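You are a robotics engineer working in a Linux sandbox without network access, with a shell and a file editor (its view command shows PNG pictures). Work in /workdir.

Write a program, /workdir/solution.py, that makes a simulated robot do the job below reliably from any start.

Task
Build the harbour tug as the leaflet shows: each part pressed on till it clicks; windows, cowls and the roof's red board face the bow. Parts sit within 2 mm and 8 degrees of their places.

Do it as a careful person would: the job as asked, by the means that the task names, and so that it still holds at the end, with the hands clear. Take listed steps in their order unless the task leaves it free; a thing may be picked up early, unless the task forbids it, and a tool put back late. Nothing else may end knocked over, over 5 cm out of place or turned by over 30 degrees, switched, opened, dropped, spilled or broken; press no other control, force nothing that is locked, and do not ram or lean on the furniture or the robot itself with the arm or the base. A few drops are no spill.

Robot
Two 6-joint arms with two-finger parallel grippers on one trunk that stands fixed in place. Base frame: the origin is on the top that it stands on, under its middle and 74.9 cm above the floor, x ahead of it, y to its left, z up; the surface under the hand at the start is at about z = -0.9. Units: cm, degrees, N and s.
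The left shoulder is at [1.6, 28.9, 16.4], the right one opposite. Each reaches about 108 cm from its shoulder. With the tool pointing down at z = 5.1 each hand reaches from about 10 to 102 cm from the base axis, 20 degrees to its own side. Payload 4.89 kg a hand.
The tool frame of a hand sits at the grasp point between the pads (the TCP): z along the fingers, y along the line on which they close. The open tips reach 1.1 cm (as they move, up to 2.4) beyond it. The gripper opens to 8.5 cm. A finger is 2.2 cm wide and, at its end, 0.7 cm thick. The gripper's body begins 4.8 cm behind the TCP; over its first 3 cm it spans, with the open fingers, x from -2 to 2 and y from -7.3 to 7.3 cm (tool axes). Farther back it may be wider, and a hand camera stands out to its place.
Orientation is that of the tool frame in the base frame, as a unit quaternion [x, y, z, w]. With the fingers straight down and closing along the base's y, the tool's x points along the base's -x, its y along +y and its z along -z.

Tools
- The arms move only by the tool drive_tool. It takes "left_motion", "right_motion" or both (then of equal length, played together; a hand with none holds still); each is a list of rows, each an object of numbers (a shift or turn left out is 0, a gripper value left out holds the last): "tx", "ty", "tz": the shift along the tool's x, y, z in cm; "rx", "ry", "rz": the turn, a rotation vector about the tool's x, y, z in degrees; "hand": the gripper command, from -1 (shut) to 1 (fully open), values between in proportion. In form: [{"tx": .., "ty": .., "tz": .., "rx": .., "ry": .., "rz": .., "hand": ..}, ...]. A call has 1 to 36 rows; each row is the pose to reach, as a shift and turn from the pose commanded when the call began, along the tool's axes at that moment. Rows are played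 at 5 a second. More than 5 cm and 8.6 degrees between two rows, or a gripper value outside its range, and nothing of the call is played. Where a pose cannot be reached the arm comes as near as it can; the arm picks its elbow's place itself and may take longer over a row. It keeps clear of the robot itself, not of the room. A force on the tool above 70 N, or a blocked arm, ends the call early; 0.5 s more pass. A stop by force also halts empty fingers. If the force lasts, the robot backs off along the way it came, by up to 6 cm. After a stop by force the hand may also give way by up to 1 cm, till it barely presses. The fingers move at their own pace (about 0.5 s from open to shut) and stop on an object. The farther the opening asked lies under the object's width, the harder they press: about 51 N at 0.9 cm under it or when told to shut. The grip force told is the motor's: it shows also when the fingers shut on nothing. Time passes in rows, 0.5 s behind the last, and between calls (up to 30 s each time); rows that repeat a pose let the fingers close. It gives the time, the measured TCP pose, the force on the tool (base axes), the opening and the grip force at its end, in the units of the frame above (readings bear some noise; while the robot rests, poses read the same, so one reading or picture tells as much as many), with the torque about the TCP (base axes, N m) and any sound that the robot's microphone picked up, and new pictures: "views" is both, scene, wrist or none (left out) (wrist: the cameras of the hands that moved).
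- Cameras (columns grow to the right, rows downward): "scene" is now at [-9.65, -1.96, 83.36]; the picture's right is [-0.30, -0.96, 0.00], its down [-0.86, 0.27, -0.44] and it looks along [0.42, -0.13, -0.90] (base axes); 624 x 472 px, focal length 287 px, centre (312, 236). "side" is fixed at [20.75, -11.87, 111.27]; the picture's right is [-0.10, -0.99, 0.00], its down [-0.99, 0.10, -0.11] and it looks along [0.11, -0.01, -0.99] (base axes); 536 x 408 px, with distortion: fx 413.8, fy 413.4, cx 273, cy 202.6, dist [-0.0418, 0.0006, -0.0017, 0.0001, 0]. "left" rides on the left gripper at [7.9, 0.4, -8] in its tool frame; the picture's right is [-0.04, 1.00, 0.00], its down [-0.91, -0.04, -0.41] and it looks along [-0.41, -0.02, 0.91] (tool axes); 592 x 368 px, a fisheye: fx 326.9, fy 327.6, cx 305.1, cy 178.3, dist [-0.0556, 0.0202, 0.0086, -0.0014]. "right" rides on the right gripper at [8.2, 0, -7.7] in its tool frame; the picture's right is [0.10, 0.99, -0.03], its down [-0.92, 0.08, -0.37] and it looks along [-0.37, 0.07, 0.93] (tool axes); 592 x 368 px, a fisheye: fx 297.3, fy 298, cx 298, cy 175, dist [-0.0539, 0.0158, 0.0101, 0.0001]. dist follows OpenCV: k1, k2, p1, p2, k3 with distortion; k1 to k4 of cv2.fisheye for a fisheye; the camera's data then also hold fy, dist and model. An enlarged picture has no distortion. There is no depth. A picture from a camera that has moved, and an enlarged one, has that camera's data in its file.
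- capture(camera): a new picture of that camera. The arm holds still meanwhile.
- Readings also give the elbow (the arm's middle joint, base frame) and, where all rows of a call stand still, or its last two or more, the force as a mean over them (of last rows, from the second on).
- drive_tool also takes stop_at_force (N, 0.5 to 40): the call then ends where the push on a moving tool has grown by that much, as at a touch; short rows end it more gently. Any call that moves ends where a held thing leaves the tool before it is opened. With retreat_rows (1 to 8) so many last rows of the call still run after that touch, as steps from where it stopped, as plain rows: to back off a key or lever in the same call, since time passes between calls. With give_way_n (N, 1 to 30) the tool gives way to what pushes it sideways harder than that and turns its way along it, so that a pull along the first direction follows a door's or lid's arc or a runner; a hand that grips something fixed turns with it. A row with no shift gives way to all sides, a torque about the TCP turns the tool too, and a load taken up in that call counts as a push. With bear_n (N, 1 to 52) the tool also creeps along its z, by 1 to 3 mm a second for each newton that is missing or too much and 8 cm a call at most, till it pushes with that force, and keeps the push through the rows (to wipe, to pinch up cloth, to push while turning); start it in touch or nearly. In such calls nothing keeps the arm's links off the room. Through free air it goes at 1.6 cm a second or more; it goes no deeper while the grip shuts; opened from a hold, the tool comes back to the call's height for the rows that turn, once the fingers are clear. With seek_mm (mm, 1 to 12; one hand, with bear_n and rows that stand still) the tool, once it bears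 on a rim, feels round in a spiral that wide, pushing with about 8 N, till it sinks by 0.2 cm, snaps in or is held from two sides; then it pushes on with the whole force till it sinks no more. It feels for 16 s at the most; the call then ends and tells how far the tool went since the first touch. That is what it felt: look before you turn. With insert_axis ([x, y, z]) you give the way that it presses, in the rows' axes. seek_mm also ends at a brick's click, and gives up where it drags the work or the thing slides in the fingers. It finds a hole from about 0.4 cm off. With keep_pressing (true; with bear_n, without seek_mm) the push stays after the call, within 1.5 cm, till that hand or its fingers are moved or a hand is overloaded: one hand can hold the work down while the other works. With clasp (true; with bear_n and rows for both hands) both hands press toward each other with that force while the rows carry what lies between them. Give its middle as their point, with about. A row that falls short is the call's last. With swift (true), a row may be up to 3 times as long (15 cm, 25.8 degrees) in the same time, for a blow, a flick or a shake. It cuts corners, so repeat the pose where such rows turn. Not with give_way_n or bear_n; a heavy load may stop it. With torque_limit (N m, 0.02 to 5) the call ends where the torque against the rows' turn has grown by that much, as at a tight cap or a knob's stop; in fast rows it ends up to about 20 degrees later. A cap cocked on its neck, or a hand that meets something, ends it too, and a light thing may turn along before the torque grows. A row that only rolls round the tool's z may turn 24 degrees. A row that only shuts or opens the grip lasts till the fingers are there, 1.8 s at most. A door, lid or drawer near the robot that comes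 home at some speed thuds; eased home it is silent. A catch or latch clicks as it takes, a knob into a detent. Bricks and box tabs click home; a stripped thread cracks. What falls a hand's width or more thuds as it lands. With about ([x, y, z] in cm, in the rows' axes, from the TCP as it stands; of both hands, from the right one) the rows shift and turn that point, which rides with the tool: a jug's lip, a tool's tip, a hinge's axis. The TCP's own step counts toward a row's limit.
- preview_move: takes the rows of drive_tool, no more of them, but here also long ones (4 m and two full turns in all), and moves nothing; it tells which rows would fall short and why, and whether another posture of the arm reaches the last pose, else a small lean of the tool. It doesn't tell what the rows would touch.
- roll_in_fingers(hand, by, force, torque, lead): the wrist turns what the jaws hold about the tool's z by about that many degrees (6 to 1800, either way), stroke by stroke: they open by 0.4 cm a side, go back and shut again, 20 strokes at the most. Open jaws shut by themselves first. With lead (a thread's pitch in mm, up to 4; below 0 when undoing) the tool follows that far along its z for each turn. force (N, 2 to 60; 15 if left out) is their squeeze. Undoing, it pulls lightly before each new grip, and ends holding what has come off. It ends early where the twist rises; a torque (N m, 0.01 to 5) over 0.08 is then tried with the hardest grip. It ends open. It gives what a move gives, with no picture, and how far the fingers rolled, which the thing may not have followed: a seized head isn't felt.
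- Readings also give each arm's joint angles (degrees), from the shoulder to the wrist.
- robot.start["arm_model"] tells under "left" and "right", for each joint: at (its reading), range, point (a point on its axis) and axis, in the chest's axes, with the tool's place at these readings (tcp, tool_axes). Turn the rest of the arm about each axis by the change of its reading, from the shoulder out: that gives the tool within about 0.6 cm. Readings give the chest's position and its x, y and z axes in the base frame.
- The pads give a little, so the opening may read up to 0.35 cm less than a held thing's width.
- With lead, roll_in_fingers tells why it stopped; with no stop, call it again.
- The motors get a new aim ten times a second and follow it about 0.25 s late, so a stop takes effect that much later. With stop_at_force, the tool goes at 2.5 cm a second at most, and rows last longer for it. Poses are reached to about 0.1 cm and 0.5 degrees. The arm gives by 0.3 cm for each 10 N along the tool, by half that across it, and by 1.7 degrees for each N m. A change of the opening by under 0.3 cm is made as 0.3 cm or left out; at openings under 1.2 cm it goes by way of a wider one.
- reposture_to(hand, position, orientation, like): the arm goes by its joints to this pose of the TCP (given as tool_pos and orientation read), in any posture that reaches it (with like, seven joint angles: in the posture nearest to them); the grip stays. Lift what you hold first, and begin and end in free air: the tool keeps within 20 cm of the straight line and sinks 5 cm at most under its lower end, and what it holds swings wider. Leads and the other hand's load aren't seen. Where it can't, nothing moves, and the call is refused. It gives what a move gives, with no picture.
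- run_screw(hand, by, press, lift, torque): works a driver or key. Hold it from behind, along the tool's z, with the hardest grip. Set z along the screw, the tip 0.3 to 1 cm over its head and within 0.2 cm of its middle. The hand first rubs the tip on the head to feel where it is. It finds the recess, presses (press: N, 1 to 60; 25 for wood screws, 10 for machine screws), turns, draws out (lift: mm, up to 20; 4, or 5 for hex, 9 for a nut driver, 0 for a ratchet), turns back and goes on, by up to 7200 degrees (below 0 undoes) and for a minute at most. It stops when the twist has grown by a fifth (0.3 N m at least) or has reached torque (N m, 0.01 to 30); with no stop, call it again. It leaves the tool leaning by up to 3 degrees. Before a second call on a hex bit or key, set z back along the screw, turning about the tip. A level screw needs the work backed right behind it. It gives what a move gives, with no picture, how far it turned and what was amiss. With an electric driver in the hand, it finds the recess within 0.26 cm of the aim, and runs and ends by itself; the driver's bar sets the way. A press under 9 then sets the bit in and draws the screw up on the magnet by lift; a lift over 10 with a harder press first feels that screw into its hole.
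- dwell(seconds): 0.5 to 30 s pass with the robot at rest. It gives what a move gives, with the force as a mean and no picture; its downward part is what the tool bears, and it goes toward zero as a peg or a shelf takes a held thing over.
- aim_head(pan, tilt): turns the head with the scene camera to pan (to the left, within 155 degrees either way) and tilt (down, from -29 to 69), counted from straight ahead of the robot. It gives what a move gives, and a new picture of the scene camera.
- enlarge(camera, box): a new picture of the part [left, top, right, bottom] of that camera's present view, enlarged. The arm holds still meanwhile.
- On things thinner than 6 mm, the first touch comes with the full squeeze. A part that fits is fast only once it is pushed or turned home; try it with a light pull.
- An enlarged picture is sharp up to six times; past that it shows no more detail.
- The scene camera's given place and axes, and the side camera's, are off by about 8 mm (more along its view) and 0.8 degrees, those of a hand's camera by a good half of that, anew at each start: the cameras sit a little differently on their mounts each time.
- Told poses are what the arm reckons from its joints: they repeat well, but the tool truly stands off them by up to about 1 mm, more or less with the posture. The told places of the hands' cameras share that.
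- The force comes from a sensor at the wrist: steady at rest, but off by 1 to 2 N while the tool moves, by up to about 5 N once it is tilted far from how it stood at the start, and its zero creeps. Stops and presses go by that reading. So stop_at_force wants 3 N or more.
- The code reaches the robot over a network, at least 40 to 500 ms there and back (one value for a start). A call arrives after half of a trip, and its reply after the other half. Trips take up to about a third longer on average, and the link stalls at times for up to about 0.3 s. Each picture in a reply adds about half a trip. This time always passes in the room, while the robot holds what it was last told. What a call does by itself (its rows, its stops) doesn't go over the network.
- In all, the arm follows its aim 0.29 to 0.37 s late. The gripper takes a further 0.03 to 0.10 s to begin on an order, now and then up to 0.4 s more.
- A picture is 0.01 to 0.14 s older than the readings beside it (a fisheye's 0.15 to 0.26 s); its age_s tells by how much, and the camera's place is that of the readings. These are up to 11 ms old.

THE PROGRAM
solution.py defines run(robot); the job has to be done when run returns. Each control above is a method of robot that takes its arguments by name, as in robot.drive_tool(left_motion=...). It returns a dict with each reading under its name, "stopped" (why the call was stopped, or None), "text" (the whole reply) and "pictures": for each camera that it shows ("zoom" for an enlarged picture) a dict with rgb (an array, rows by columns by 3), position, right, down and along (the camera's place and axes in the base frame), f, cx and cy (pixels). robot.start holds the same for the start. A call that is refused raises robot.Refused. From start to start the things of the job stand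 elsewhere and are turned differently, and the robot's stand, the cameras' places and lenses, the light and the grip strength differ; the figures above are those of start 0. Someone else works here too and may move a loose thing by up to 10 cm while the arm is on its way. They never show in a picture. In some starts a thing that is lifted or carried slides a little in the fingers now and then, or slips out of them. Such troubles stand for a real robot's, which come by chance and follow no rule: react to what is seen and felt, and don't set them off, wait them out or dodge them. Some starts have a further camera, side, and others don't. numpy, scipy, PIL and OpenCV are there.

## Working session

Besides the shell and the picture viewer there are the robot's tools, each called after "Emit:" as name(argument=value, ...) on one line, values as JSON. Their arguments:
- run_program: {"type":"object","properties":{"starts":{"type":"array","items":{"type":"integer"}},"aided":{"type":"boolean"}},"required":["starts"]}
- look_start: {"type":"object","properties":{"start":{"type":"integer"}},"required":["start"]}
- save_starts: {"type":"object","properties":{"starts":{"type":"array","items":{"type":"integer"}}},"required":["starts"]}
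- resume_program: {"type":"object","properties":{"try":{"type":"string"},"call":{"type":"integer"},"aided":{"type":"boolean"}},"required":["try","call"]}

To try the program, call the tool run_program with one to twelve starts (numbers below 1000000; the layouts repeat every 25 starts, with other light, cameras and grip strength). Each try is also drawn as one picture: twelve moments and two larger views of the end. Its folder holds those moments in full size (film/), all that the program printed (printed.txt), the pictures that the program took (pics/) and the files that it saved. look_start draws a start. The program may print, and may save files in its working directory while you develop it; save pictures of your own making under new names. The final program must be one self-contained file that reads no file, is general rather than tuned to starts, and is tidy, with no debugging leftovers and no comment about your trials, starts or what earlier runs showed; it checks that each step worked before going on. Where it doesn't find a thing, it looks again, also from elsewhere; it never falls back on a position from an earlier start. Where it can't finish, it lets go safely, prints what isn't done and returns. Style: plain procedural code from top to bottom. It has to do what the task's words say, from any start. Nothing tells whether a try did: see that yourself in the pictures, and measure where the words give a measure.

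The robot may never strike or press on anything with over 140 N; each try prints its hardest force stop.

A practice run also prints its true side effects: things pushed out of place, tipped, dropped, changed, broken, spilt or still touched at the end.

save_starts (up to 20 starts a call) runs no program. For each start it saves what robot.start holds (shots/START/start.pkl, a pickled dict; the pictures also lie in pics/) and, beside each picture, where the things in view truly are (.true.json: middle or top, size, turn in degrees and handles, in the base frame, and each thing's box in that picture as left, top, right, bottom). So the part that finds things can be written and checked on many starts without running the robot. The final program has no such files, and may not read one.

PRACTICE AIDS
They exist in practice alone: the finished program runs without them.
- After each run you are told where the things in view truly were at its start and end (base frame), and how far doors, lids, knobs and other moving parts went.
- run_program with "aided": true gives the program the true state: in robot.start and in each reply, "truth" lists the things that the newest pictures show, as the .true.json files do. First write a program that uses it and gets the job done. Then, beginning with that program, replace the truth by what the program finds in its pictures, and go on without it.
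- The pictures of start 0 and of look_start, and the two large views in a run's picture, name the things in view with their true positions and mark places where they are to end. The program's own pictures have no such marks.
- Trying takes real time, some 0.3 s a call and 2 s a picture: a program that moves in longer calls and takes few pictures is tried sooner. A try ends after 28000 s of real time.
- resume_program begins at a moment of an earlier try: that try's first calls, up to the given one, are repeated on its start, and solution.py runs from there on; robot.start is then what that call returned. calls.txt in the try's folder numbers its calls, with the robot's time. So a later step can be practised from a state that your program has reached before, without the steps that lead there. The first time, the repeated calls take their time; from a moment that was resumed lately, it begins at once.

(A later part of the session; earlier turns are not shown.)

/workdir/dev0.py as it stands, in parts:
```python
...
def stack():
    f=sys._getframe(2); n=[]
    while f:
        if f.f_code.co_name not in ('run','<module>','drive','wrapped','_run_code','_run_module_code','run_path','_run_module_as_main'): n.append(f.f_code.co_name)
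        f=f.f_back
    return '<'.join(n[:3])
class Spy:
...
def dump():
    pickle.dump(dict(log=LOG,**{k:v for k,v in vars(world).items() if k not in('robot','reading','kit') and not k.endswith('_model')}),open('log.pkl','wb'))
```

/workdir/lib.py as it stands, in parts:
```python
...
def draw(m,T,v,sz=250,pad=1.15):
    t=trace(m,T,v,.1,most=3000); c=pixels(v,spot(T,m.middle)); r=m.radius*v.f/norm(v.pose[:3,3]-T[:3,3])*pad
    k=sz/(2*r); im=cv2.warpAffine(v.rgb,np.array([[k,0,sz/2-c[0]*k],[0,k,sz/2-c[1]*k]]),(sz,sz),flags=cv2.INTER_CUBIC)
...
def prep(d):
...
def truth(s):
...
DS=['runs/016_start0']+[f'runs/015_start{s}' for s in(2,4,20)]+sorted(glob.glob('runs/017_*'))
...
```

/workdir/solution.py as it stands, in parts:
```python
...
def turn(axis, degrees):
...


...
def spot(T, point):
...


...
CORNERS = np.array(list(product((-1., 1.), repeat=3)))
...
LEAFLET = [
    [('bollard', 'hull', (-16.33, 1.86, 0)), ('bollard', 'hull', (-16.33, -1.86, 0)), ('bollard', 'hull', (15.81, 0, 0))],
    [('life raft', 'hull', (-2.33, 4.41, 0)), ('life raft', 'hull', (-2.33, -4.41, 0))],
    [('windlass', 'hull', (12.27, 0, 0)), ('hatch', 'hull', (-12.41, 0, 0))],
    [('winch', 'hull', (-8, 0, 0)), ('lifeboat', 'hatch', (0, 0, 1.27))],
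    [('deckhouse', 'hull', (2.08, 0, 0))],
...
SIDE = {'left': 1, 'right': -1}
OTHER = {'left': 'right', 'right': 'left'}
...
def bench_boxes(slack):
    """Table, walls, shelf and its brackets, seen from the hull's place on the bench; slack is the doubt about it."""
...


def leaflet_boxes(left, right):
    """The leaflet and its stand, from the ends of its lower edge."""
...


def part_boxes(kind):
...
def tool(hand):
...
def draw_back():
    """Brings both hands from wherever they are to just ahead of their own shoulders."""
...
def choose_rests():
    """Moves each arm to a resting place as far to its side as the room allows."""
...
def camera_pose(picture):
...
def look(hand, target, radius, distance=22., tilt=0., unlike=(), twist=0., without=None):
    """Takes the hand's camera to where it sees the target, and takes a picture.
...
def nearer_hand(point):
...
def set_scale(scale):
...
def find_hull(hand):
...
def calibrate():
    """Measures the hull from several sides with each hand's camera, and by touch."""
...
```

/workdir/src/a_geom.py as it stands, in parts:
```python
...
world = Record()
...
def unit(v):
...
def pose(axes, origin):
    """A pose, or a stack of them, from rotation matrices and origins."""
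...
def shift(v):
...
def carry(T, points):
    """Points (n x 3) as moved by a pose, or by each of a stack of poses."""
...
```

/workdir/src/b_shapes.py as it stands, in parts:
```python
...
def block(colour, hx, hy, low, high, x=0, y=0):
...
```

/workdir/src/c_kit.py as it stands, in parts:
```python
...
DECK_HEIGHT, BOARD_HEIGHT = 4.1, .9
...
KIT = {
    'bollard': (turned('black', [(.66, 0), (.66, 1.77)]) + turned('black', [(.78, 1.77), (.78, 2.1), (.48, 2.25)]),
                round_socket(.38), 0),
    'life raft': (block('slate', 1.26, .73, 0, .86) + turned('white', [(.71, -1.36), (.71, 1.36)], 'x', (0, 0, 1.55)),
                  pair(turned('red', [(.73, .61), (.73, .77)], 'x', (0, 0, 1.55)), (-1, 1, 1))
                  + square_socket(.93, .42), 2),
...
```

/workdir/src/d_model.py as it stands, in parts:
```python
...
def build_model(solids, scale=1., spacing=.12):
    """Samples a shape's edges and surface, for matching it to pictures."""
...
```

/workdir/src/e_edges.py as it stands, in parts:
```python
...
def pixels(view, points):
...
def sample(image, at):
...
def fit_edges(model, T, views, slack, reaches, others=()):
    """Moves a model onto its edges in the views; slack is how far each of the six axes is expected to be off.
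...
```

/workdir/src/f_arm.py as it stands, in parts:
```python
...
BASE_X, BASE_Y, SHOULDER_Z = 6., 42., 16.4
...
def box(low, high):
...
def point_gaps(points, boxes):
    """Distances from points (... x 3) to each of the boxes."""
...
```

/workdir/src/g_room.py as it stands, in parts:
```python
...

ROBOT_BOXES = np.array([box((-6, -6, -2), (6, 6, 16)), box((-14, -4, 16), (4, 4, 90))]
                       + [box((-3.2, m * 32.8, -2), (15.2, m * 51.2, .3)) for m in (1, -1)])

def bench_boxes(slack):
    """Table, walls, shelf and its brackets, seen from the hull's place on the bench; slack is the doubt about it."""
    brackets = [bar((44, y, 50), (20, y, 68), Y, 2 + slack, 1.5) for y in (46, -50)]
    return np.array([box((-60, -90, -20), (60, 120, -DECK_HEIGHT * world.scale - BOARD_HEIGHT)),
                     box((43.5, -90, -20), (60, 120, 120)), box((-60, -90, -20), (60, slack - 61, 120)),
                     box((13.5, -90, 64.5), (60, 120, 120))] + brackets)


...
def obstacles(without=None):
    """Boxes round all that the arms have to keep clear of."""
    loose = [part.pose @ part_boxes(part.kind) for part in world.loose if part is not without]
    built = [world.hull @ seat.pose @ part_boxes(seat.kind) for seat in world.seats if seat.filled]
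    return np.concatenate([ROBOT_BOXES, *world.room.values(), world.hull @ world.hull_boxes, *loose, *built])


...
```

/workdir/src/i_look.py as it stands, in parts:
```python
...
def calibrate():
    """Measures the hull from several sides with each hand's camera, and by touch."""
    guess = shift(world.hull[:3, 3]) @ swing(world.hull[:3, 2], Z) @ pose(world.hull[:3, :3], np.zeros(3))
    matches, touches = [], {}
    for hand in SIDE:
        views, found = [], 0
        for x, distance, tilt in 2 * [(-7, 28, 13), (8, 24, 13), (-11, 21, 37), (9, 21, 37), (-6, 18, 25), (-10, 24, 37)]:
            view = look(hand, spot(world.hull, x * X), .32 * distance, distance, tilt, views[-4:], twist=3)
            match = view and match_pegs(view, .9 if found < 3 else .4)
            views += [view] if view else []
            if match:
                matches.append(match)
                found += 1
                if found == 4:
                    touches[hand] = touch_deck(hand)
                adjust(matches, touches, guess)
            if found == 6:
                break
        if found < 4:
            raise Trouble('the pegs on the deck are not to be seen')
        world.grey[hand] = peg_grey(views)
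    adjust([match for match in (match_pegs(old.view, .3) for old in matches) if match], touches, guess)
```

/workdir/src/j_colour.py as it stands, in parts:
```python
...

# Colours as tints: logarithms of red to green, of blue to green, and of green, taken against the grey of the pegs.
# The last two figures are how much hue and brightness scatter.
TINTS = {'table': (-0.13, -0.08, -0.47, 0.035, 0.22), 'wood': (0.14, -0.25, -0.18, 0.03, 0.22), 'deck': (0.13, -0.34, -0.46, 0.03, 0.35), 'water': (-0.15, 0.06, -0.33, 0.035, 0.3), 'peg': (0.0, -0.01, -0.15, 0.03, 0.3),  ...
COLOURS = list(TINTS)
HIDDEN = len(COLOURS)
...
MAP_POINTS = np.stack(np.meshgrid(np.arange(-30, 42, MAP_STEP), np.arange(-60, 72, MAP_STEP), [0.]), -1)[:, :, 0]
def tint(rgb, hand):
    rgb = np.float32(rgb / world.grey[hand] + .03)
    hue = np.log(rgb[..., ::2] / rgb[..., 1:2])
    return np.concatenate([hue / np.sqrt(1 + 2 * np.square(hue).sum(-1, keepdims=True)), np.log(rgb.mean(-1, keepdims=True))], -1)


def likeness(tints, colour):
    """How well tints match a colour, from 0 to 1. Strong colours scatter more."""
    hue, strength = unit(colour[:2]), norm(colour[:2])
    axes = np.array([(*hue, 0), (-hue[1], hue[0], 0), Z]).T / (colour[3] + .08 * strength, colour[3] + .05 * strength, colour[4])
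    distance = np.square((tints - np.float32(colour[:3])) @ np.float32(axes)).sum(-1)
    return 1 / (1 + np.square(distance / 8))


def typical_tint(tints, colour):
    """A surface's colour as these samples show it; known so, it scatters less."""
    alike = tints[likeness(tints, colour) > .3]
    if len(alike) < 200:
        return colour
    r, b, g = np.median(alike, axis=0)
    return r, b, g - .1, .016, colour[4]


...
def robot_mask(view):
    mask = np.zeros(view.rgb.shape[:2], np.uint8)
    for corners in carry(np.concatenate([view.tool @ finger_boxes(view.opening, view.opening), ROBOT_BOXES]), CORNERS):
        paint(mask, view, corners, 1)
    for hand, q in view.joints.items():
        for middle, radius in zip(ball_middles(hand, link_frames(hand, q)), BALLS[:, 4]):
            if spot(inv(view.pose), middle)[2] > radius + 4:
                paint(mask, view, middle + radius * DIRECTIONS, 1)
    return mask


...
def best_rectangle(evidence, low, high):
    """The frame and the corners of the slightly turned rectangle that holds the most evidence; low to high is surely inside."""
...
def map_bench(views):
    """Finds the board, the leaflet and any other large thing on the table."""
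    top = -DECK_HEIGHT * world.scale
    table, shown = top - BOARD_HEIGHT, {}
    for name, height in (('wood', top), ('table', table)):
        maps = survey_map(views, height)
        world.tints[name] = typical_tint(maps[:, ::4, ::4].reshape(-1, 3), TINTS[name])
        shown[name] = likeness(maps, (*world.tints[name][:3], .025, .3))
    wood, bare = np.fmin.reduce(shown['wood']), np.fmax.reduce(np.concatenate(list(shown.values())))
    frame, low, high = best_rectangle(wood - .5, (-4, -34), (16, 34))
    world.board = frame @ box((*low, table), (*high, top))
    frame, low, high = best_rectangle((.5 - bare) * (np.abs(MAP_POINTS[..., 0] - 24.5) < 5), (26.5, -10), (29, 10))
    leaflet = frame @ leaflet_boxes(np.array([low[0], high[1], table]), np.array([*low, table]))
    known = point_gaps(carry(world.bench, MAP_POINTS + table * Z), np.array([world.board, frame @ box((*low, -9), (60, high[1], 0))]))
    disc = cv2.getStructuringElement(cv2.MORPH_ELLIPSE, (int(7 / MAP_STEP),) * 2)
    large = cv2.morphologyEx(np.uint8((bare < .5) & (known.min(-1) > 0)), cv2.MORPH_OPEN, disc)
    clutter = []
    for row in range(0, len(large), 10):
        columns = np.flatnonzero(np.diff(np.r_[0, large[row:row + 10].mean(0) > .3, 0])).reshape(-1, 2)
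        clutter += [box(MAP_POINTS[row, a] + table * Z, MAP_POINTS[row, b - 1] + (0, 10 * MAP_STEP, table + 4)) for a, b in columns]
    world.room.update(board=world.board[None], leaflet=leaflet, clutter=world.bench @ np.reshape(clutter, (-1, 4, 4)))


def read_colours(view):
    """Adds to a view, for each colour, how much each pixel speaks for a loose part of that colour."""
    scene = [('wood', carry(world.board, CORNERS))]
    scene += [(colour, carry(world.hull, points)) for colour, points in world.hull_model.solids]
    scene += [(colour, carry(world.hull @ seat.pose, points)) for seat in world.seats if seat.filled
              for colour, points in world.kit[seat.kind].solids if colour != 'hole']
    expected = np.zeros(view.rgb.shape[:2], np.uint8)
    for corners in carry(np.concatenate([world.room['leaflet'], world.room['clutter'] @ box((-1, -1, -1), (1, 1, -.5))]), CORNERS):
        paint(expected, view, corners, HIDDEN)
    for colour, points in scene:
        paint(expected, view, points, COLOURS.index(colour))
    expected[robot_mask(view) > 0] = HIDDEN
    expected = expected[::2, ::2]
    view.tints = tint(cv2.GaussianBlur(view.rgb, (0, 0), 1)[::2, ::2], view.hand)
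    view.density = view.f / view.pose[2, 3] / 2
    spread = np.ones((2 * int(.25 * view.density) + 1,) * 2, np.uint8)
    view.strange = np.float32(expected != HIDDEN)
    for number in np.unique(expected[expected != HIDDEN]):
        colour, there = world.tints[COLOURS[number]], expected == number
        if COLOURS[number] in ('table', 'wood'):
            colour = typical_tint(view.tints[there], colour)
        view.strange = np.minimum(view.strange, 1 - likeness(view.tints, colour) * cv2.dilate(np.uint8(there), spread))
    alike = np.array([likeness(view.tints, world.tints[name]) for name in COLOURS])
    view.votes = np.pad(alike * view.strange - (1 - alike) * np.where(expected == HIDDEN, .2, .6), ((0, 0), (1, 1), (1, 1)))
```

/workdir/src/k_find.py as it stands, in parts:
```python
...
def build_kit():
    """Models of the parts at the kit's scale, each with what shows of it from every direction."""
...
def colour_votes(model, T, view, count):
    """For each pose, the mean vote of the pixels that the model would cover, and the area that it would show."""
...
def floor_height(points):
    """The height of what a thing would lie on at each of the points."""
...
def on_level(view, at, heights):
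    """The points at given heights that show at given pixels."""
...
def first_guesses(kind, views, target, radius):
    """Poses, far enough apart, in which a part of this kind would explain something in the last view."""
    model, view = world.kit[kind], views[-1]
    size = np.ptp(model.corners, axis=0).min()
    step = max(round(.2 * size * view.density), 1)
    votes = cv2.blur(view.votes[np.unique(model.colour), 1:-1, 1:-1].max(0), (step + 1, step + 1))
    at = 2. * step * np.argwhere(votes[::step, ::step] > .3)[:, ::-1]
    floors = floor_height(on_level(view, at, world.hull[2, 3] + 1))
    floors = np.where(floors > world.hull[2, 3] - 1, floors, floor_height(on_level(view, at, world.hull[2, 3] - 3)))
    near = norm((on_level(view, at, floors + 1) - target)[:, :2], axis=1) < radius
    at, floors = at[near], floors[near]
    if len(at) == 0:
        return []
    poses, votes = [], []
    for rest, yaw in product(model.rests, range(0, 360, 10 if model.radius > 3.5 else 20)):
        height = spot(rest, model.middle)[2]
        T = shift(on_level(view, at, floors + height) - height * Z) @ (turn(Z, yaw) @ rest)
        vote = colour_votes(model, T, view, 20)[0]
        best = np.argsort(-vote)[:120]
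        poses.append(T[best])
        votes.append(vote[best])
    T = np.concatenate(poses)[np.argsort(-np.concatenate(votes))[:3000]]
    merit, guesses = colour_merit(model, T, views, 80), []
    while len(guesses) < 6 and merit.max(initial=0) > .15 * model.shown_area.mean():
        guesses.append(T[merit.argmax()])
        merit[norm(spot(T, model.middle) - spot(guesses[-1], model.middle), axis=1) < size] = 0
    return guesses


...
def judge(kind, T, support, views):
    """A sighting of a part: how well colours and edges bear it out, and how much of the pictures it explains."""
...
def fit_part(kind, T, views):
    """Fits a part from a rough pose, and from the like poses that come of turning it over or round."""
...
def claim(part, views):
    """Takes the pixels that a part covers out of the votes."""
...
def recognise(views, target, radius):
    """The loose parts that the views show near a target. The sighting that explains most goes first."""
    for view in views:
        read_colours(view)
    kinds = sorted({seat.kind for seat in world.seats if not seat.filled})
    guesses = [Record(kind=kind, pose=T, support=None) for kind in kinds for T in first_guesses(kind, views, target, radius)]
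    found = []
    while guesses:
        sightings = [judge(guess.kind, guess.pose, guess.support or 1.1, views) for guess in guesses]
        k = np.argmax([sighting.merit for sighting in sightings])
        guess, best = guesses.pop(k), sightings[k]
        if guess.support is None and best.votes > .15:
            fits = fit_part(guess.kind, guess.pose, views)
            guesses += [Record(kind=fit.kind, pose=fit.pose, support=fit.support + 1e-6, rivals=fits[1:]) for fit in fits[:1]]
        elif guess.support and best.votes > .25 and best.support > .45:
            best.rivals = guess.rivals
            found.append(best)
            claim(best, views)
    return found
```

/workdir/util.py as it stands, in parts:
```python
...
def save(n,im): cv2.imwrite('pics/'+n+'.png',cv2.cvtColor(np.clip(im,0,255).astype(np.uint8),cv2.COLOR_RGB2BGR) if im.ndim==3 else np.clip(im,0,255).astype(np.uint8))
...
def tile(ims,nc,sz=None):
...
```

View /workdir/pics/a.png

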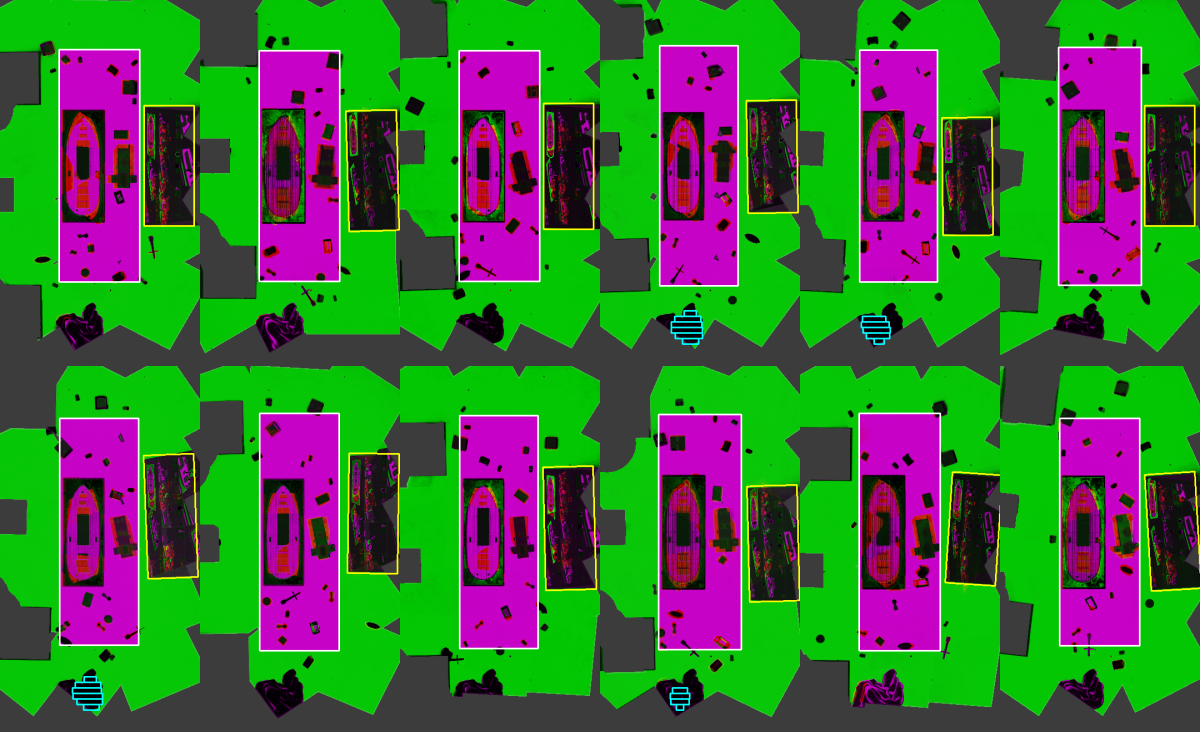

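```bash
cd /workdir && export OMP_NUM_THREADS=1; python - <<'E'
s=open('src/j_colour.py').read()
old=s[s.index("# Colours as tints"):s.index("COLOURS = list")]
new='''# Colours as tints, taken against the grey of the pegs: red against green, blue against green, and brightness.
# The last two figures are how much hue and brightness scatter.
TINTS = {
    'table': (-.13, -.08, -.48, .035, .24), 'wood': (.14, -.24, -.15, .03, .24), 'deck': (.13, -.34, -.4, .03, .35),
    'water': (-.15, .06, -.3, .04, .3), 'peg': (0, -.01, -.15, .025, .28), 'hole': (.1, -.1, -1.25, .25, .3),
    'black': (.01, 0, -1.25, .04, .4), 'slate': (-.04, .035, -.42, .025, .28), 'white': (.03, -.05, .15, .03, .26),
    'red': (.54, -.06, -.6, .055, .32), 'green': (-.2, -.22, -.9, .055, .35), 'lime': (-.45, -.33, -.7, .04, .3),
    'rope': (.11, -.3, -.3, .03, .35), 'brown': (.3, -.25, -.85, .04, .35), 'orange': (.38, -.39, -.3, .035, .3),
    'teak': (.3, -.21, -.7, .055, .33), 'glass': (-.1, .1, -1.2, .06, .4), 'yellow': (.15, -.52, -.28, .025, .3),
    'brass': (.17, -.5, -.7, .04, .4), 'amber': (.29, -.53, -.5, .045, .3)}
'''
s=s.replace(old,new).replace("(colour[3] + .08 * strength, colour[3] + .05 * strength, colour[4])","(colour[3] + .06 * strength, colour[3] + .06 * strength, colour[4])")
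old=s[s.index("    hue, strength = unit(colour[:2])"):s.index("    return 1 / (1 + np.square(distance / 8))")]
new='''    scatter = colour[3] + .06 * norm(colour[:2])
    distance = np.square((tints - np.float32(colour[:3])) / np.float32([scatter, scatter, colour[4]])).sum(-1)
'''
s=s.replace(old,new)
s=s.replace("""    wood, bare = np.fmin.reduce(shown['wood']), np.fmax.reduce(np.concatenate(list(shown.values())))
    frame, low, high = best_rectangle(wood - .5, (-4, -34), (16, 34))
    world.board = frame @ box((*low, table), (*high, top))
""","""    frame, low, high = best_rectangle(np.fmin.reduce(shown['wood']) - .5, (-4, -34), (16, 34))
    world.board = frame @ box((*low, table), (*high, top))
    points = carry(world.bench, MAP_POINTS + table * Z)
    bare = np.where(point_gaps(points, world.board[None])[..., 0] < .6, 1, np.fmax.reduce(shown['table']))
""").replace("""    known = point_gaps(carry(world.bench, MAP_POINTS + table * Z), np.array([world.board, frame @ box((*low, -9), (60, high[1], 0))]))
""","""    bare[point_gaps(points, frame @ box([(*low, -9)], [(60, high[1], 0)]))[..., 0] < 3] = 1
""").replace("np.uint8((bare < .5) & (known.min(-1) > 0))","np.uint8(bare < .5)")
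open('src/j_colour.py','w').write(s)
E
cat > t10.py <<'E'
from lib import *
R={}
for di in eval(sys.argv[1]):
    d=DS[di]; V=prep(d); map_bench(V); build_kit(); tr=truth(int(d.split('start')[1])); t=time.time(); A=[]
    for vi,v in enumerate(V):
        for f in recognise([v],v.target,25): f.vi=vi; A.append(f)
        v.votes=v.tints=v.strange=None; v.blurs={}
    out=[]
    for x in tr:
        if x['kind'] not in KIT: continue
        m=[f for f in A if norm(f.middle[:2]-x['centre'][:2])<1.2]
        for f in m: f.true=x['kind']
        b=max(m,key=lambda f:f.merit,default=None)
        if not b or b.kind!=x['kind']: out.append(('MISS',x['kind'],x['centre'],b and b.kind))
    ex=[(f.kind,f.vi,round(float(f.belief),2)) for f in A if not hasattr(f,'true') and f.kind not in('cowl','red light','green light')]
    print(di,d,round(time.time()-t),out,'extra',ex,[(k,[round(float(f.belief),2) for f in A if f.kind==k]) for k in('cowl','red light','green light')],flush=True); R[di]=A
    pickle.dump(A,open(f'/tmp/rec{di}.pkl','wb'))
E
(python t10.py 'range(0,12,2)' & python t10.py 'range(1,12,2)'; wait)
```

```text
1 runs/015_start2 26 [('MISS', 'winch', [41.6, 32.2, 1.9], None), ('MISS', 'bollard', [17.8, 44.5, 1.1], None)] extra [('windlass', 0, 0.58), ('roof', 2, 0.17), ('bollard', 3, 0.49), ('bollard', 4, 0.52)] [('cowl', [0.31, 0.53, 0.25, 0.62]), ('red light', [0.56, 0.53, 0.47]), ('green light', [0.46, 0.48])]
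0 runs/016_start0 26 [('MISS', 'winch', [44.0, 1.2, 1.5], None)] extra [('crown', 3, 0.27), ('beacon', 7, 0.37), ('beacon', 8, 0.43)] [('cowl', [0.3, 0.68, 0.36]), ('red light', [0.26, 0.2]), ('green light', [0.14, 0.45, 0.47, 0.43])]
3 runs/015_start20 26 [('MISS', 'winch', [44.0, 19.0, 2.1], None)] extra [('beacon', 8, 0.26)] [('cowl', [0.49, 0.25]), ('red light', [0.32]), ('green light', [0.4, 0.52])]
2 runs/015_start4 30 [('MISS', 'winch', [39.4, -5.9, 1.6], None), ('MISS', 'lifeboat', [18.9, 47.1, 1.2], None)] extra [] [('cowl', [0.52, 0.51, 0.36, 0.53]), ('red light', [0.5, 0.4]), ('green light', [0.62, 0.7])]
5 runs/017_start28 22 [] extra [('roof', 0, 0.19), ('roof', 1, 0.24), ('crown', 1, 0.26), ('beacon', 3, 0.4), ('beacon', 6, 0.31), ('life raft', 13, 0.16)] [('cowl', [0.23, 0.63, 0.51, 0.58, 0.44]), ('red light', [0.36, 0.41]), ('green light', [0.45])]
4 runs/017_start26 21 [('MISS', 'winch', [44.9, 33.6, 1.8], None)] extra [('roof', 2, 0.28)] [('cowl', [0.58, 0.47]), ('red light', [0.5, 0.48]), ('green light', [])]
7 runs/017_start31 16 [('MISS', 'life raft', [25.3, -50.7, -0.1], 'crown')] extra [] [('cowl', [0.5, 0.52, 0.42, 0.55]), ('red light', [0.52]), ('green light', [0.61, 0.55])]
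6 runs/017_start30 19 [('MISS', 'windlass', [14.4, -30.8, 0.7], 'red light'), ('MISS', 'bollard', [38.2, 50.1, 0.5], 'crown')] extra [('smokestack', 12, 0.22)] [('cowl', [0.6, 0.49, 0.47]), ('red light', [0.18, 0.16, 0.54]), ('green light', [0.41, 0.59])]
9 runs/017_start33 22 [('MISS', 'winch', [40.2, 42.3, 2.2], None), ('MISS', 'bollard', [46.2, -37.1, 1.4], None)] extra [('roof', 1, 0.15), ('crown', 2, 0.27), ('beacon', 6, 0.3)] [('cowl', [0.34, 0.41, 0.47, 0.35]), ('red light', [0.19]), ('green light', [0.45, 0.45])]
8 runs/017_start32 28 [('MISS', 'mast', [17.2, 34.1, 0.1], None)] extra [('beacon', 0, 0.18), ('bollard', 8, 0.15)] [('cowl', [0.3, 0.51, 0.42, 0.43]), ('red light', [0.35, 0.59, 0.48]), ('green light', [0.54, 0.55])]
11 runs/017_start35 27 [('MISS', 'winch', [36.4, 29.6, 2.0], None), ('MISS', 'mast', [37.4, 44.7, 0.8], None), ('MISS', 'beacon', [32.3, -40.0, 0.3], None)] extra [('beacon', 4, 0.42), ('roof', 7, 0.19), ('wheelhouse', 7, 0.12), ('wheelhouse', 10, 0.16), ('wheelhouse', 10, 0.13), ('hatch', 11, 0.22), ('crown', 11, 0.15), ('crown', 12, 0.36), ('crown', 12, 0.21), ('beacon', 13, 0.18)] [('cowl', [0.32, 0.39, 0.64, 0.72]), ('red light', [0.57]), ('green light', [0.58, 0.21, 0.46])]
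10 runs/017_start34 26 [('MISS', 'winch', [41.7, 4.2, 1.7], None)] extra [('roof', 1, 0.16), ('life raft', 1, 0.19), ('life raft', 4, 0.48), ('hatch', 5, 0.21), ('life raft', 5, 0.4), ('crown', 5, 0.29), ('crown', 5, 0.24)] [('cowl', [0.19, 0.54, 0.33, 0.52, 0.57]), ('red light', [0.14, 0.37, 0.39]), ('green light', [0.49, 0.6])]
```

```bash
cd /workdir && export OMP_NUM_THREADS=1; cat > t14.py <<'E'
from lib import *
ims=[]; last=None
for di,kind,c in eval(sys.argv[1]):
    if di!=last: V=prep(DS[di]); map_bench(V); build_kit(); last=di
    c=np.array(c); v=min(V,key=lambda v:np.abs(pixels(v,c)-296).max()); read_colours(v); G=first_guesses(kind,[v],c,2.5); m=world.kit[kind]
    F=fit_part(kind,G[0],[v]) if G else []
    print(di,kind,pixels(v,c).round(),[colour_votes(m,T[None],v,300)[0].round(2) for T in G][:2],[(round(float(f.votes),2),round(float(f.support),2)) for f in F])
    T=F[0].pose if F else shift(c-m.middle); ims.append(draw(m,T,v,170,1.4))
    w=Record(**vars(v)); w.rgb=np.uint8(cv2.resize(np.stack([v.strange,v.votes[m.colour[m.skin_solid==0][0],1:-1,1:-1].clip(0,1),0*v.strange],-1),(592,592))*255); w.blurs={}; ims.append(draw(m,T,w,170,1.4))
U.save('a',U.tile(ims,8))
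E
rm -f pics/a.png; python t14.py "[(0,'winch',[44,1.2,1.5]),(1,'winch',[41.6,32.2,1.9]),(1,'bollard',[17.8,44.5,1.1]),(2,'winch',[39.4,-5.9,1.6]),(2,'lifeboat',[18.9,47.1,1.2]),(6,'windlass',[14.4,-30.8,.7]),(6,'bollard',[38.2,50.1,.5]),(7,'life raft',[25.3,-50.7,-.1]),(8,'mast',[17.2,34.1,.1]),(9,'bollard',[46.2,-37.1,1.4]),(11,'mast',[37.4,44.7,.8]),(11,'beacon',[32.3,-40,.3])]"
```

```text
0 winch [361. 607.] [] []
1 winch [394. 135.] [array([0.15])] [(0.21, 0.35), (0.12, 0.21)]
1 bollard [413. 136.] [array([0.64]), array([0.35])] [(0.64, 0.73), (0.68, 0.51)]
2 winch [361. 551.] [array([0.12])] [(0.06, 0.48)]
2 lifeboat [278.  86.] [array([0.29]), array([0.08])] [(0.35, 0.28)]
6 windlass [  2. 152.] [array([0.16])] [(0.17, 0.56), (0.1, 0.63)]
6 bollard [192. 437.] [array([0.78])] [(0.77, 0.54), (0.75, 0.53)]
7 life raft [440. 269.] [array([0.49])] [(0.65, 0.72)]
8 mast [503. 281.] [array([0.91]), array([0.32])] [(0.87, 0.2), (0.89, 0.18)]
9 bollard [466. 313.] [array([0.46])] [(0.43, 0.62), (0.43, 0.49)]
11 mast [246. 255.] [array([0.24]), array([0.16])] [(0.35, 0.7), (0.37, 0.58)]
11 beacon [268. 393.] [array([0.2])] [(0.39, 0.65)]
```

View /workdir/pics/a.png

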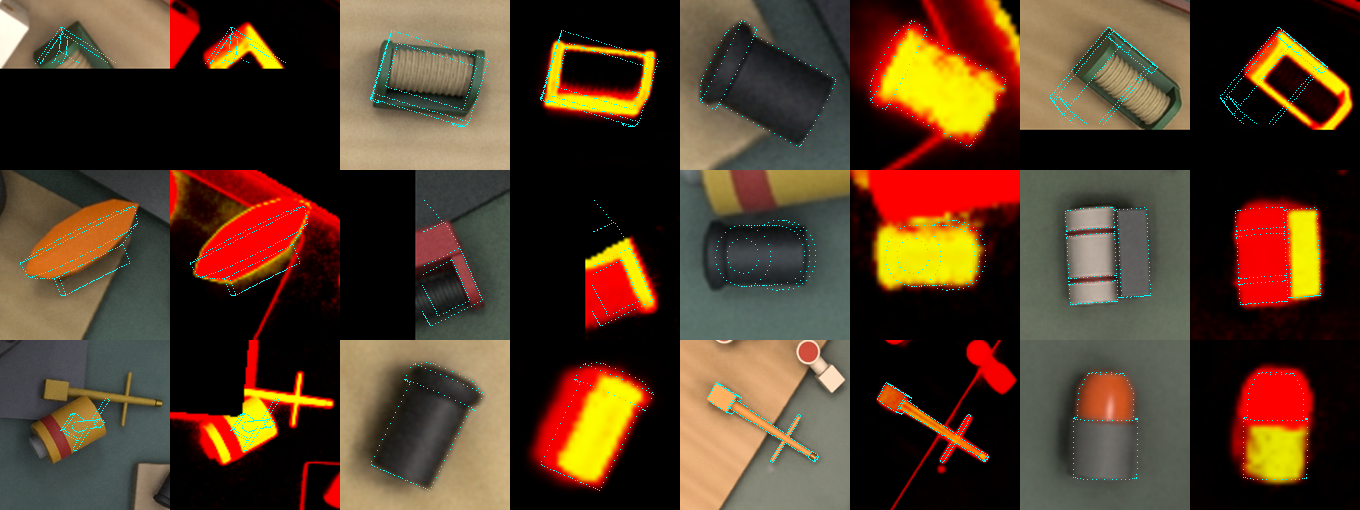

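```bash
cd /workdir && export OMP_NUM_THREADS=1; cat > t16.py <<'E'
from lib import *
ims=[]
for di in (0,7,8,3,10):
    V=prep(DS[di]); print(di,'table',world.hull[2,3]-DECK_HEIGHT*world.scale-BOARD_HEIGHT)
    for m in (1,-1):
        c=np.array([15.,m*33,0]); W=[v for v in V if np.abs(pixels(v,c)-296).max()<270]
        mod=build_model(block('black',9.0,9.0,-.01,0)); T=shift((6,m*42,0))
        if len(W)>1: T,s=fit_edges(mod,T,W,(.5,.5,1,.001,.001,.001),(.8,.4,.2)); print('  ',m,len(W),T[:3,3],s)
        for v in W[:2]:
            a=pixels(v,c).astype(int); im=np.pad(v.rgb,((70,70),(70,70),(0,0)))[a[1]:a[1]+140,a[0]:a[0]+140].copy(); im[69:71,69:71]=255; ims.append(im)
            print('    ',tint(sample(v.rgb,pixels(v,c+(-1.5,m*1.5,0))[None,None]),v.hand)[0,0],v.pose[:3,3]-c)
U.save('a',U.tile(ims,8))
E
rm -f pics/a.png; python t16.py
```

```text
0 table -0.9540961692732802
   1 2 [ 7.053 41.289  0.423] 0.5917175374871195
     [-0.022  0.05  -0.659] [-5.385 -8.023 43.54 ]
     [-0.065  0.001 -0.907] [17.504  1.593 44.743]
     [-0.017  0.058 -0.534] [-3.43  -0.044 42.693]
7 table -0.7914968529309819
     [-0.017  0.057 -0.775] [-5.665  6.342 44.182]
8 table -0.36850713784178446
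     [ 0.12  -0.49  -0.633] [-8.584 -1.053 43.332]
     [-0.002  0.055 -0.787] [ 9.324  7.25  38.6  ]
3 table -0.290348833657872
   1 2 [ 5.433 41.456 -0.713] 0.3518060643618424
     [-0.028  0.017 -1.334] [14.588 -3.984 43.566]
     [-0.017  0.055 -0.564] [-7.373 -3.859 43.591]
   -1 2 [  6.773 -41.518  -0.538] 0.7080852025653757
     [-0.018  0.028 -1.499] [23.124 10.853 28.522]
     [ 0.003  0.048 -1.56 ] [18.404 -4.85  43.721]
10 table -0.7382181746208524
     [-0.018  0.051 -0.431] [-8.27  -1.067 44.965]
   -1 2 [  6.147 -41.312  -0.507] 0.2317116312020708
     [-0.025  0.041 -0.971] [15.231 -2.501 45.589]
     [-0.023  0.054 -0.38 ] [ 0.24   2.852 44.582]
```

View /workdir/pics/a.png

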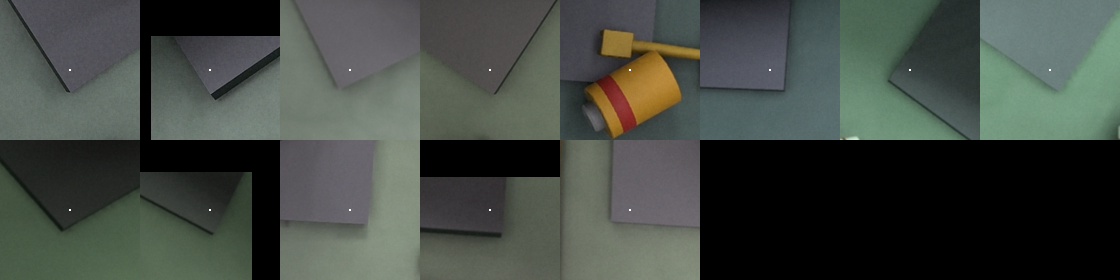

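```bash
cd /workdir && export OMP_NUM_THREADS=1; python - <<'E'
from lib import *
for s in range(25):
    tr=truth(s); tz=min(t['foot_top_z'][0] for t in tr); bz=[t['foot_top_z'][0] for t in tr if t['kind']=='deckhouse']
    for t in tr:
        x,y,z=t['centre']; g=norm(np.maximum([abs(x-6)-10,abs(abs(y)-42)-10],0)); 
        if g<3.5 or norm([x,y])<16: print(s,t['kind'],t['centre'],t['foot_top_z'],t['tilt'],'board',bz,'gap',round(g,1))
E
```

```text
0 wheelhouse [18.6, -52.6, 0.7] [-0.9, 2.4] 0 board [0.0] gap 2.7
1 bollard [17.1, 46.2, 0.1] [-0.7, 0.9] 87 board [0.3] gap 1.1
2 bollard [17.8, 44.5, 1.1] [0.2, 1.9] 87 board [0.4] gap 1.8
4 lifeboat [18.9, 47.1, 1.2] [0.1, 2.4] 0 board [0.1] gap 2.9
4 roof [3.5, -14.9, 0.1] [-0.8, 0.9] 0 board [0.1] gap 17.1
4 smokestack [16.6, 53.5, 0.7] [-0.8, 2.2] 90 board [0.1] gap 1.6
4 crown [19.2, 41.4, 0.7] [0.1, 1.4] 0 board [0.1] gap 3.2
4 bollard [16.0, -29.3, -0.1] [-0.9, 0.8] 87 board [0.1] gap 2.7
5 windlass [14.4, -30.8, 0.7] [-0.5, 1.9] 102 board [0.7] gap 1.2
6 beacon [19.0, -37.4, -0.1] [-0.8, 0.6] 90 board [0.1] gap 3.0
7 mast [17.2, 34.1, 0.1] [-0.7, 0.9] 93 board [0.5] gap 1.2
7 smokestack [14.8, 31.7, 1.0] [-0.7, 2.7] 90 board [0.5] gap 0.3
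8 wheelhouse [19.2, -31.2, 2.3] [0.6, 4.0] 0 board [0.6] gap 3.3
8 crown [18.1, 38.1, 1.3] [0.6, 1.9] 0 board [0.6] gap 2.1
8 bollard [19.0, 42.9, 1.4] [0.5, 2.2] 87 board [0.6] gap 3.0
11 windlass [18.4, -35.8, 0.0] [-1.2, 1.1] 103 board [0.0] gap 2.4
12 smokestack [17.1, 33.7, 0.7] [-1.3, 2.7] 90 board [0.1] gap 1.1
13 windlass [15.9, -31.8, 0.9] [-0.6, 2.3] 127 board [0.6] gap 0.2
14 crown [17.7, 50.0, 0.0] [-0.6, 0.6] 0 board [0.2] gap 1.7
14 bollard [18.4, 33.9, 0.1] [-0.7, 0.9] 87 board [0.2] gap 2.4
15 life raft [19.2, 40.4, -0.1] [-0.9, 0.6] 91 board [0.0] gap 3.2
17 smokestack [17.4, 35.9, 0.4] [-1.0, 1.9] 90 board [-0.1] gap 1.4
19 crown [19.3, 46.5, 0.6] [0.0, 1.3] 0 board [0.8] gap 3.3
21 bollard [18.4, 40.7, -0.3] [-1.1, 0.5] 87 board [-0.2] gap 2.4
```

```bash
cd /workdir && export OMP_NUM_THREADS=1; python - <<'E'
def sub(f,*pairs):
    s=open(f).read()
    for a,b in zip(pairs[::2],pairs[1::2]):
        assert a in s,(f,a); s=s.replace(a,b)
    open(f,'w').write(s)
open('ed.py','w').write('''def sub(f,*pairs):
    import glob
    f=(glob.glob('src/'+f+'_*.py') or [f])[0]; s=open(f).read()
    for a,b in zip(pairs[::2],pairs[1::2]):
        if isinstance(a,tuple): i=s.index(a[0]); a=s[i:s.index(a[1],i) if a[1] else None]
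        assert s.count(a)==1,(f,s.count(a),a); s=s.replace(a,b)
    open(f,'w').write(s)
''')
from ed import sub
sub('g',("ROBOT_BOXES =","def bench_boxes"),'''TRUNK = np.array([box((-6.5, -6.5, -2), (6.5, 6.5, 16)), box((-14, -4, 16), (4, 4, 90))])
PLATES = np.array([box((BASE_X - 10, m * BASE_Y - 10, -1.5), (BASE_X + 10, m * BASE_Y + 10, 0)) for m in (1, -1)])


''',"[ROBOT_BOXES, *world","[TRUNK, PLATES, *world")
sub('j',"ROBOT_BOXES","TRUNK","world.grey[hand] + .03","world.grey[hand] + .08",
("TINTS = {","COLOURS = list"),'''TINTS = {
    'table': (-.115, -.07, -.4, .035, .22), 'wood': (.13, -.22, -.1, .03, .22), 'plate': (-.02, .04, -.7, .025, .35),
    'deck': (.12, -.31, -.33, .03, .33), 'water': (-.14, .055, -.24, .04, .28), 'peg': (0, -.01, -.1, .025, .26),
    'hole': (.08, -.08, -1.15, .22, .27), 'black': (.01, 0, -1.15, .035, .36), 'slate': (-.035, .03, -.36, .025, .26),
    'white': (.03, -.05, .19, .03, .25), 'red': (.51, -.06, -.52, .055, .3), 'green': (-.17, -.17, -.8, .055, .32),
    'lime': (-.41, -.3, -.6, .045, .28), 'rope': (.1, -.27, -.25, .03, .33), 'brown': (.26, -.22, -.75, .04, .32),
    'orange': (.36, -.37, -.24, .04, .28), 'teak': (.28, -.2, -.6, .055, .3), 'glass': (-.08, .08, -1.05, .05, .36),
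    'yellow': (.16, -.47, -.2, .035, .3), 'brass': (.16, -.45, -.6, .04, .37), 'amber': (.33, -.46, -.42, .055, .28)}
''',"""    scene = [('wood', carry(world.board, CORNERS))]
""","""    scene = [('plate', corners) for corners in carry(PLATES, CORNERS)] + [('wood', carry(world.board, CORNERS))]
""","in ('table', 'wood'):","in ('table', 'wood', 'plate'):","g - .1, .016","g - .08, .016",
"np.pad(alike * view.strange - (1 - alike)","np.pad(alike * (view.strange + .1 * (expected != HIDDEN)) - (1 - alike)")
sub('k',("    votes = cv2.blur(view.votes","    floors = floor_height(on_level(view, at, world.hull[2, 3] + 1))"),'''    votes = cv2.blur(view.votes[np.unique(model.colour), 1:-1, 1:-1].max(0), (step + 1, step + 1))[::step, ::step]
    at = 2. * step * np.argwhere(cv2.morphologyEx(votes, cv2.MORPH_CLOSE, np.ones((5, 5))) > .35)[:, ::-1]
''',("    guesses = [Record(kind=kind, pose=T, support=None)",None),'''    found = []
    for _ in range(2):
        guesses = [Record(kind=kind, pose=T, support=None) for kind in kinds for T in first_guesses(kind, views, target, radius)]
        while guesses:
            sightings = [judge(guess.kind, guess.pose, guess.support or 1.1, views) for guess in guesses]
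            k = np.argmax([sighting.merit for sighting in sightings])
            guess, best = guesses.pop(k), sightings[k]
            if guess.support is None and best.votes > .15:
                fits = fit_part(guess.kind, guess.pose, views)
                guesses += [Record(kind=fit.kind, pose=fit.pose, support=fit.support + 1e-6, rivals=fits[1:]) for fit in fits[:1]]
            elif guess.support and best.votes > .25 and best.support > .45:
                best.rivals = guess.rivals
                found.append(best)
                claim(best, views)
    return found


''')
E
(python t10.py 'range(0,12,2)' & python t10.py 'range(1,12,2)'; wait) | cut -c1-330
```

```text
0 runs/016_start0 42 [('MISS', 'winch', [44.0, 1.2, 1.5], None)] extra [('hatch', 0, 0.15), ('hatch', 3, 0.18), ('beacon', 7, 0.43), ('winch', 7, 0.15), ('beacon', 8, 0.46)] [('cowl', [0.28, 0.73, 0.47]), ('red light', [0.39, 0.33, 0.42]), ('green light', [0.24, 0.54, 0.59, 0.52])]
1 runs/015_start2 46 [] extra [('windlass', 0, 0.65), ('roof', 2, 0.22), ('bollard', 3, 0.58), ('life raft', 3, 0.27), ('bollard', 4, 0.59)] [('cowl', [0.31, 0.61, 0.62, 0.39, 0.67]), ('red light', [0.61, 0.57]), ('green light', [0.52, 0.55, 0.45])]
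3 runs/015_start20 47 [] extra [('beacon', 8, 0.4), ('smokestack', 13, 0.28)] [('cowl', [0.21, 0.2, 0.57, 0.31]), ('red light', []), ('green light', [0.3, 0.42, 0.6])]
2 runs/015_start4 52 [] extra [('roof', 12, 0.3)] [('cowl', [0.6, 0.6, 0.32, 0.57]), ('red light', [0.55, 0.46]), ('green light', [0.67, 0.74])]
5 runs/017_start28 39 [('MISS', 'bollard', [27.7, -40.6, 1.2], 'crown')] extra [('crown', 0, 0.21), ('crown', 1, 0.4), ('crown', 1, 0.23), ('beacon', 3, 0.47), ('beacon', 6, 0.37), ('roof', 13, 0.15)] [('cowl', [0.27, 0.72, 0.56, 0.66, 0.5]), ('red light', [0.42, 0.16]), ('green light', [0.52])]
4 runs/017_start26 37 [] extra [('crown', 1, 0.14), ('roof', 2, 0.35), ('roof', 11, 0.32)] [('cowl', [0.66, 0.56, 0.26]), ('red light', [0.6, 0.6]), ('green light', [])]
7 runs/017_start31 28 [] extra [('smokestack', 12, 0.26)] [('cowl', [0.6, 0.66, 0.61, 0.68]), ('red light', [0.58]), ('green light', [0.64, 0.6, 0.5])]
6 runs/017_start30 34 [('MISS', 'bollard', [21.8, 38.1, 1.4], 'crown'), ('MISS', 'bollard', [38.2, 50.1, 0.5], 'crown')] extra [('smokestack', 12, 0.21)] [('cowl', [0.65, 0.59, 0.61]), ('red light', [0.24, 0.36, 0.41]), ('green light', [0.51, 0.62])]
9 runs/017_start33 43 [('MISS', 'wheelhouse', [19.2, -31.2, 2.3], 'life raft')] extra [('roof', 1, 0.13), ('crown', 2, 0.22), ('beacon', 6, 0.25), ('life raft', 9, 0.26)] [('cowl', [0.5, 0.45, 0.51, 0.44]), ('red light', [0.35, 0.26]), ('green light', [0.55, 0.52])]
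8 runs/017_start32 58 [] extra [('roof', 7, 0.4), ('beacon', 13, 0.12)] [('cowl', [0.31, 0.47, 0.55, 0.33, 0.51]), ('red light', [0.43, 0.69, 0.53, 0.22, 0.63, 0.5]), ('green light', [0.6])]
11 runs/017_start35 46 [('MISS', 'mast', [37.4, 44.7, 0.8], None)] extra [('beacon', 4, 0.32), ('wheelhouse', 7, 0.22), ('wheelhouse', 7, 0.16), ('wheelhouse', 7, 0.14), ('wheelhouse', 7, 0.13), ('wheelhouse', 7, 0.15), ('wheelhouse', 7, 0.15), ('wheelhouse', 10, 0.17), ('crown', 11, 0.16), ('beacon', 13, 0.17)] [('cowl', [0.43,
10 runs/017_start34 43 [] extra [('roof', 1, 0.18), ('life raft', 1, 0.35), ('crown', 1, 0.28), ('roof', 2, 0.14), ('windlass', 3, 0.17), ('life raft', 4, 0.55), ('life raft', 5, 0.45), ('crown', 5, 0.17), ('wheelhouse', 7, 0.16), ('mast', 12, 0.31)] [('cowl', [0.67, 0.4, 0.55, 0.65]), ('red light', [0.16, 0.39]), ('green light'
```

```bash
cd /workdir && export OMP_NUM_THREADS=1; cat > src/l_stock.py <<'E'
def apart(a, b):
    return norm((a - b)[..., :2], axis=-1)


def overlap(a, b):
    return any(point_gaps(p.middle, q.pose @ part_boxes(q.kind)).min() < .35 for p, q in ((a, b), (b, a)))


def review(views, target, radius):
    """Brings the list of loose parts up to date around a target. What several views show counts as checked."""
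    for view in views:
        read_colours(view)
    world.loose = [part for part in world.loose if judge(part.kind, part.pose, 1, views).votes > -.15
                   and (len(views) == 1 or apart(part.middle, target) > radius)]
    for part in world.loose:
        if part.checked or len(views) > 1:
            claim(part, views)
    for new in recognise(views, target, radius + 1):
        new.checked = len(views) > 1 and apart(new.middle, target) < radius
        rivals = [part for part in world.loose if overlap(part, new)]
        if all((new.checked, new.merit) > (part.checked, part.merit) for part in rivals):
            world.loose = [part for part in world.loose if not overlap(part, new)] + [new]


def survey(tilt):
    """Looks over the whole bench, tile by tile."""
    tiles = []
    for row, y in enumerate(range(-46, 47, 23)):
        for x in (-20, 3, 26)[::(-1) ** row]:
            target = spot(world.bench, (x, y, -DECK_HEIGHT))
            if abs(target[1]) > BASE_Y - 10:
                target[0] = max(target[0], BASE_X + 17)
            hand = nearer_hand(target)
            view = look(hand, target, 17.5, 44, tilt) or look(OTHER[hand], target, 17.5, 44, tilt)
            tiles += [(view, target)] if view else []
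    if 'board' not in world.room:
        map_bench([view for view, _ in tiles])
    while tiles:
        view, target = tiles.pop()
        review([view], target, 22)


def inspect(hand, part):
    """Looks closely, from two sides, at the place where a part is believed to lie."""
    views, size = [], world.kit[part.kind].radius
    for tilt in (25, 30):
        view = look(hand, part.middle, size + 3.5, 18 + size, tilt, views)
        views += [view] if view else []
    review(views, part.middle, 3)
    return views


E
python - <<'E'
from ed import sub
sub('k',"""    for view in views:
        read_colours(view)
    kinds""","    kinds","(6 if len(views) > 1 else 2)","(6 if len(views) > 1 else 3)")
sub('j',"world.room.update(board=world.board[None], leaflet=leaflet, clutter=","world.room.update(board=world.board[None], leaflet=leaflet, clutter=")
E
cat > ex5.py <<'E'
def start_up(robot):
    vars(world).update(robot=robot,reading=robot.start,clicks=0,held=None,loose=[],seats=[],rest={},grey={},tints=dict(TINTS),hull=shift((32,0,4))@turn(Z,-90))
    world.mount={h:inv(tool(h))@camera_pose(robot.start['pictures'][h]) for h in SIDE}
    world.mount_error={h:np.eye(4) for h in SIDE}
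    set_scale(.98)
    world.room={'bench':shift((30,0,4))@bench_boxes(12),'leaflet':leaflet_boxes(np.array([49,40,0.]),np.array([49,-42,0.])),'clutter':box((0,-70,-2),(70,70,9))[None]}
    draw_back(); find_hull('left')
    bench=world.bench=shift(world.hull[:3,3])@turn(Z,np.degrees(np.arctan(world.hull[1,1]/world.hull[0,1])))
    world.room.update(bench=bench@bench_boxes(0),leaflet=bench@leaflet_boxes(np.array([20,28,-5.]),np.array([20,-29,-5.])),clutter=bench@box((-30,42,-5),(40,80,4))[None])
    choose_rests(); calibrate(); build_kit()
    world.seats=[Record(kind=k,filled=False) for s in LEAFLET for k,_,_ in s]
def run(robot):
    try:
        start_up(Spy(robot)); survey(0); world.first=list(world.loose); world.insp=[]
        print(len(world.loose),'sightings')
        for p in sorted(world.loose,key=lambda p:p.middle[1]):
            views,size=[],world.kit[p.kind].radius; hand=nearer_hand(p.middle)
            for tilt in (25,30)+(37,)*(p.kind=='wheelhouse'):
                v=look(hand,p.middle,size+3.5,18+size,tilt,views); views+=[v] if v else []
            world.insp.append((p,[v.n for v in views]))
    finally:
        dump()
E
cat src/[a-l]_*.py dev0.py ex5.py > solution.py; sed -i '1i import os; os.environ["OMP_NUM_THREADS"]="1"; os.environ["OPENBLAS_NUM_THREADS"]="1"' solution.py
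```

```text
(no output)
```

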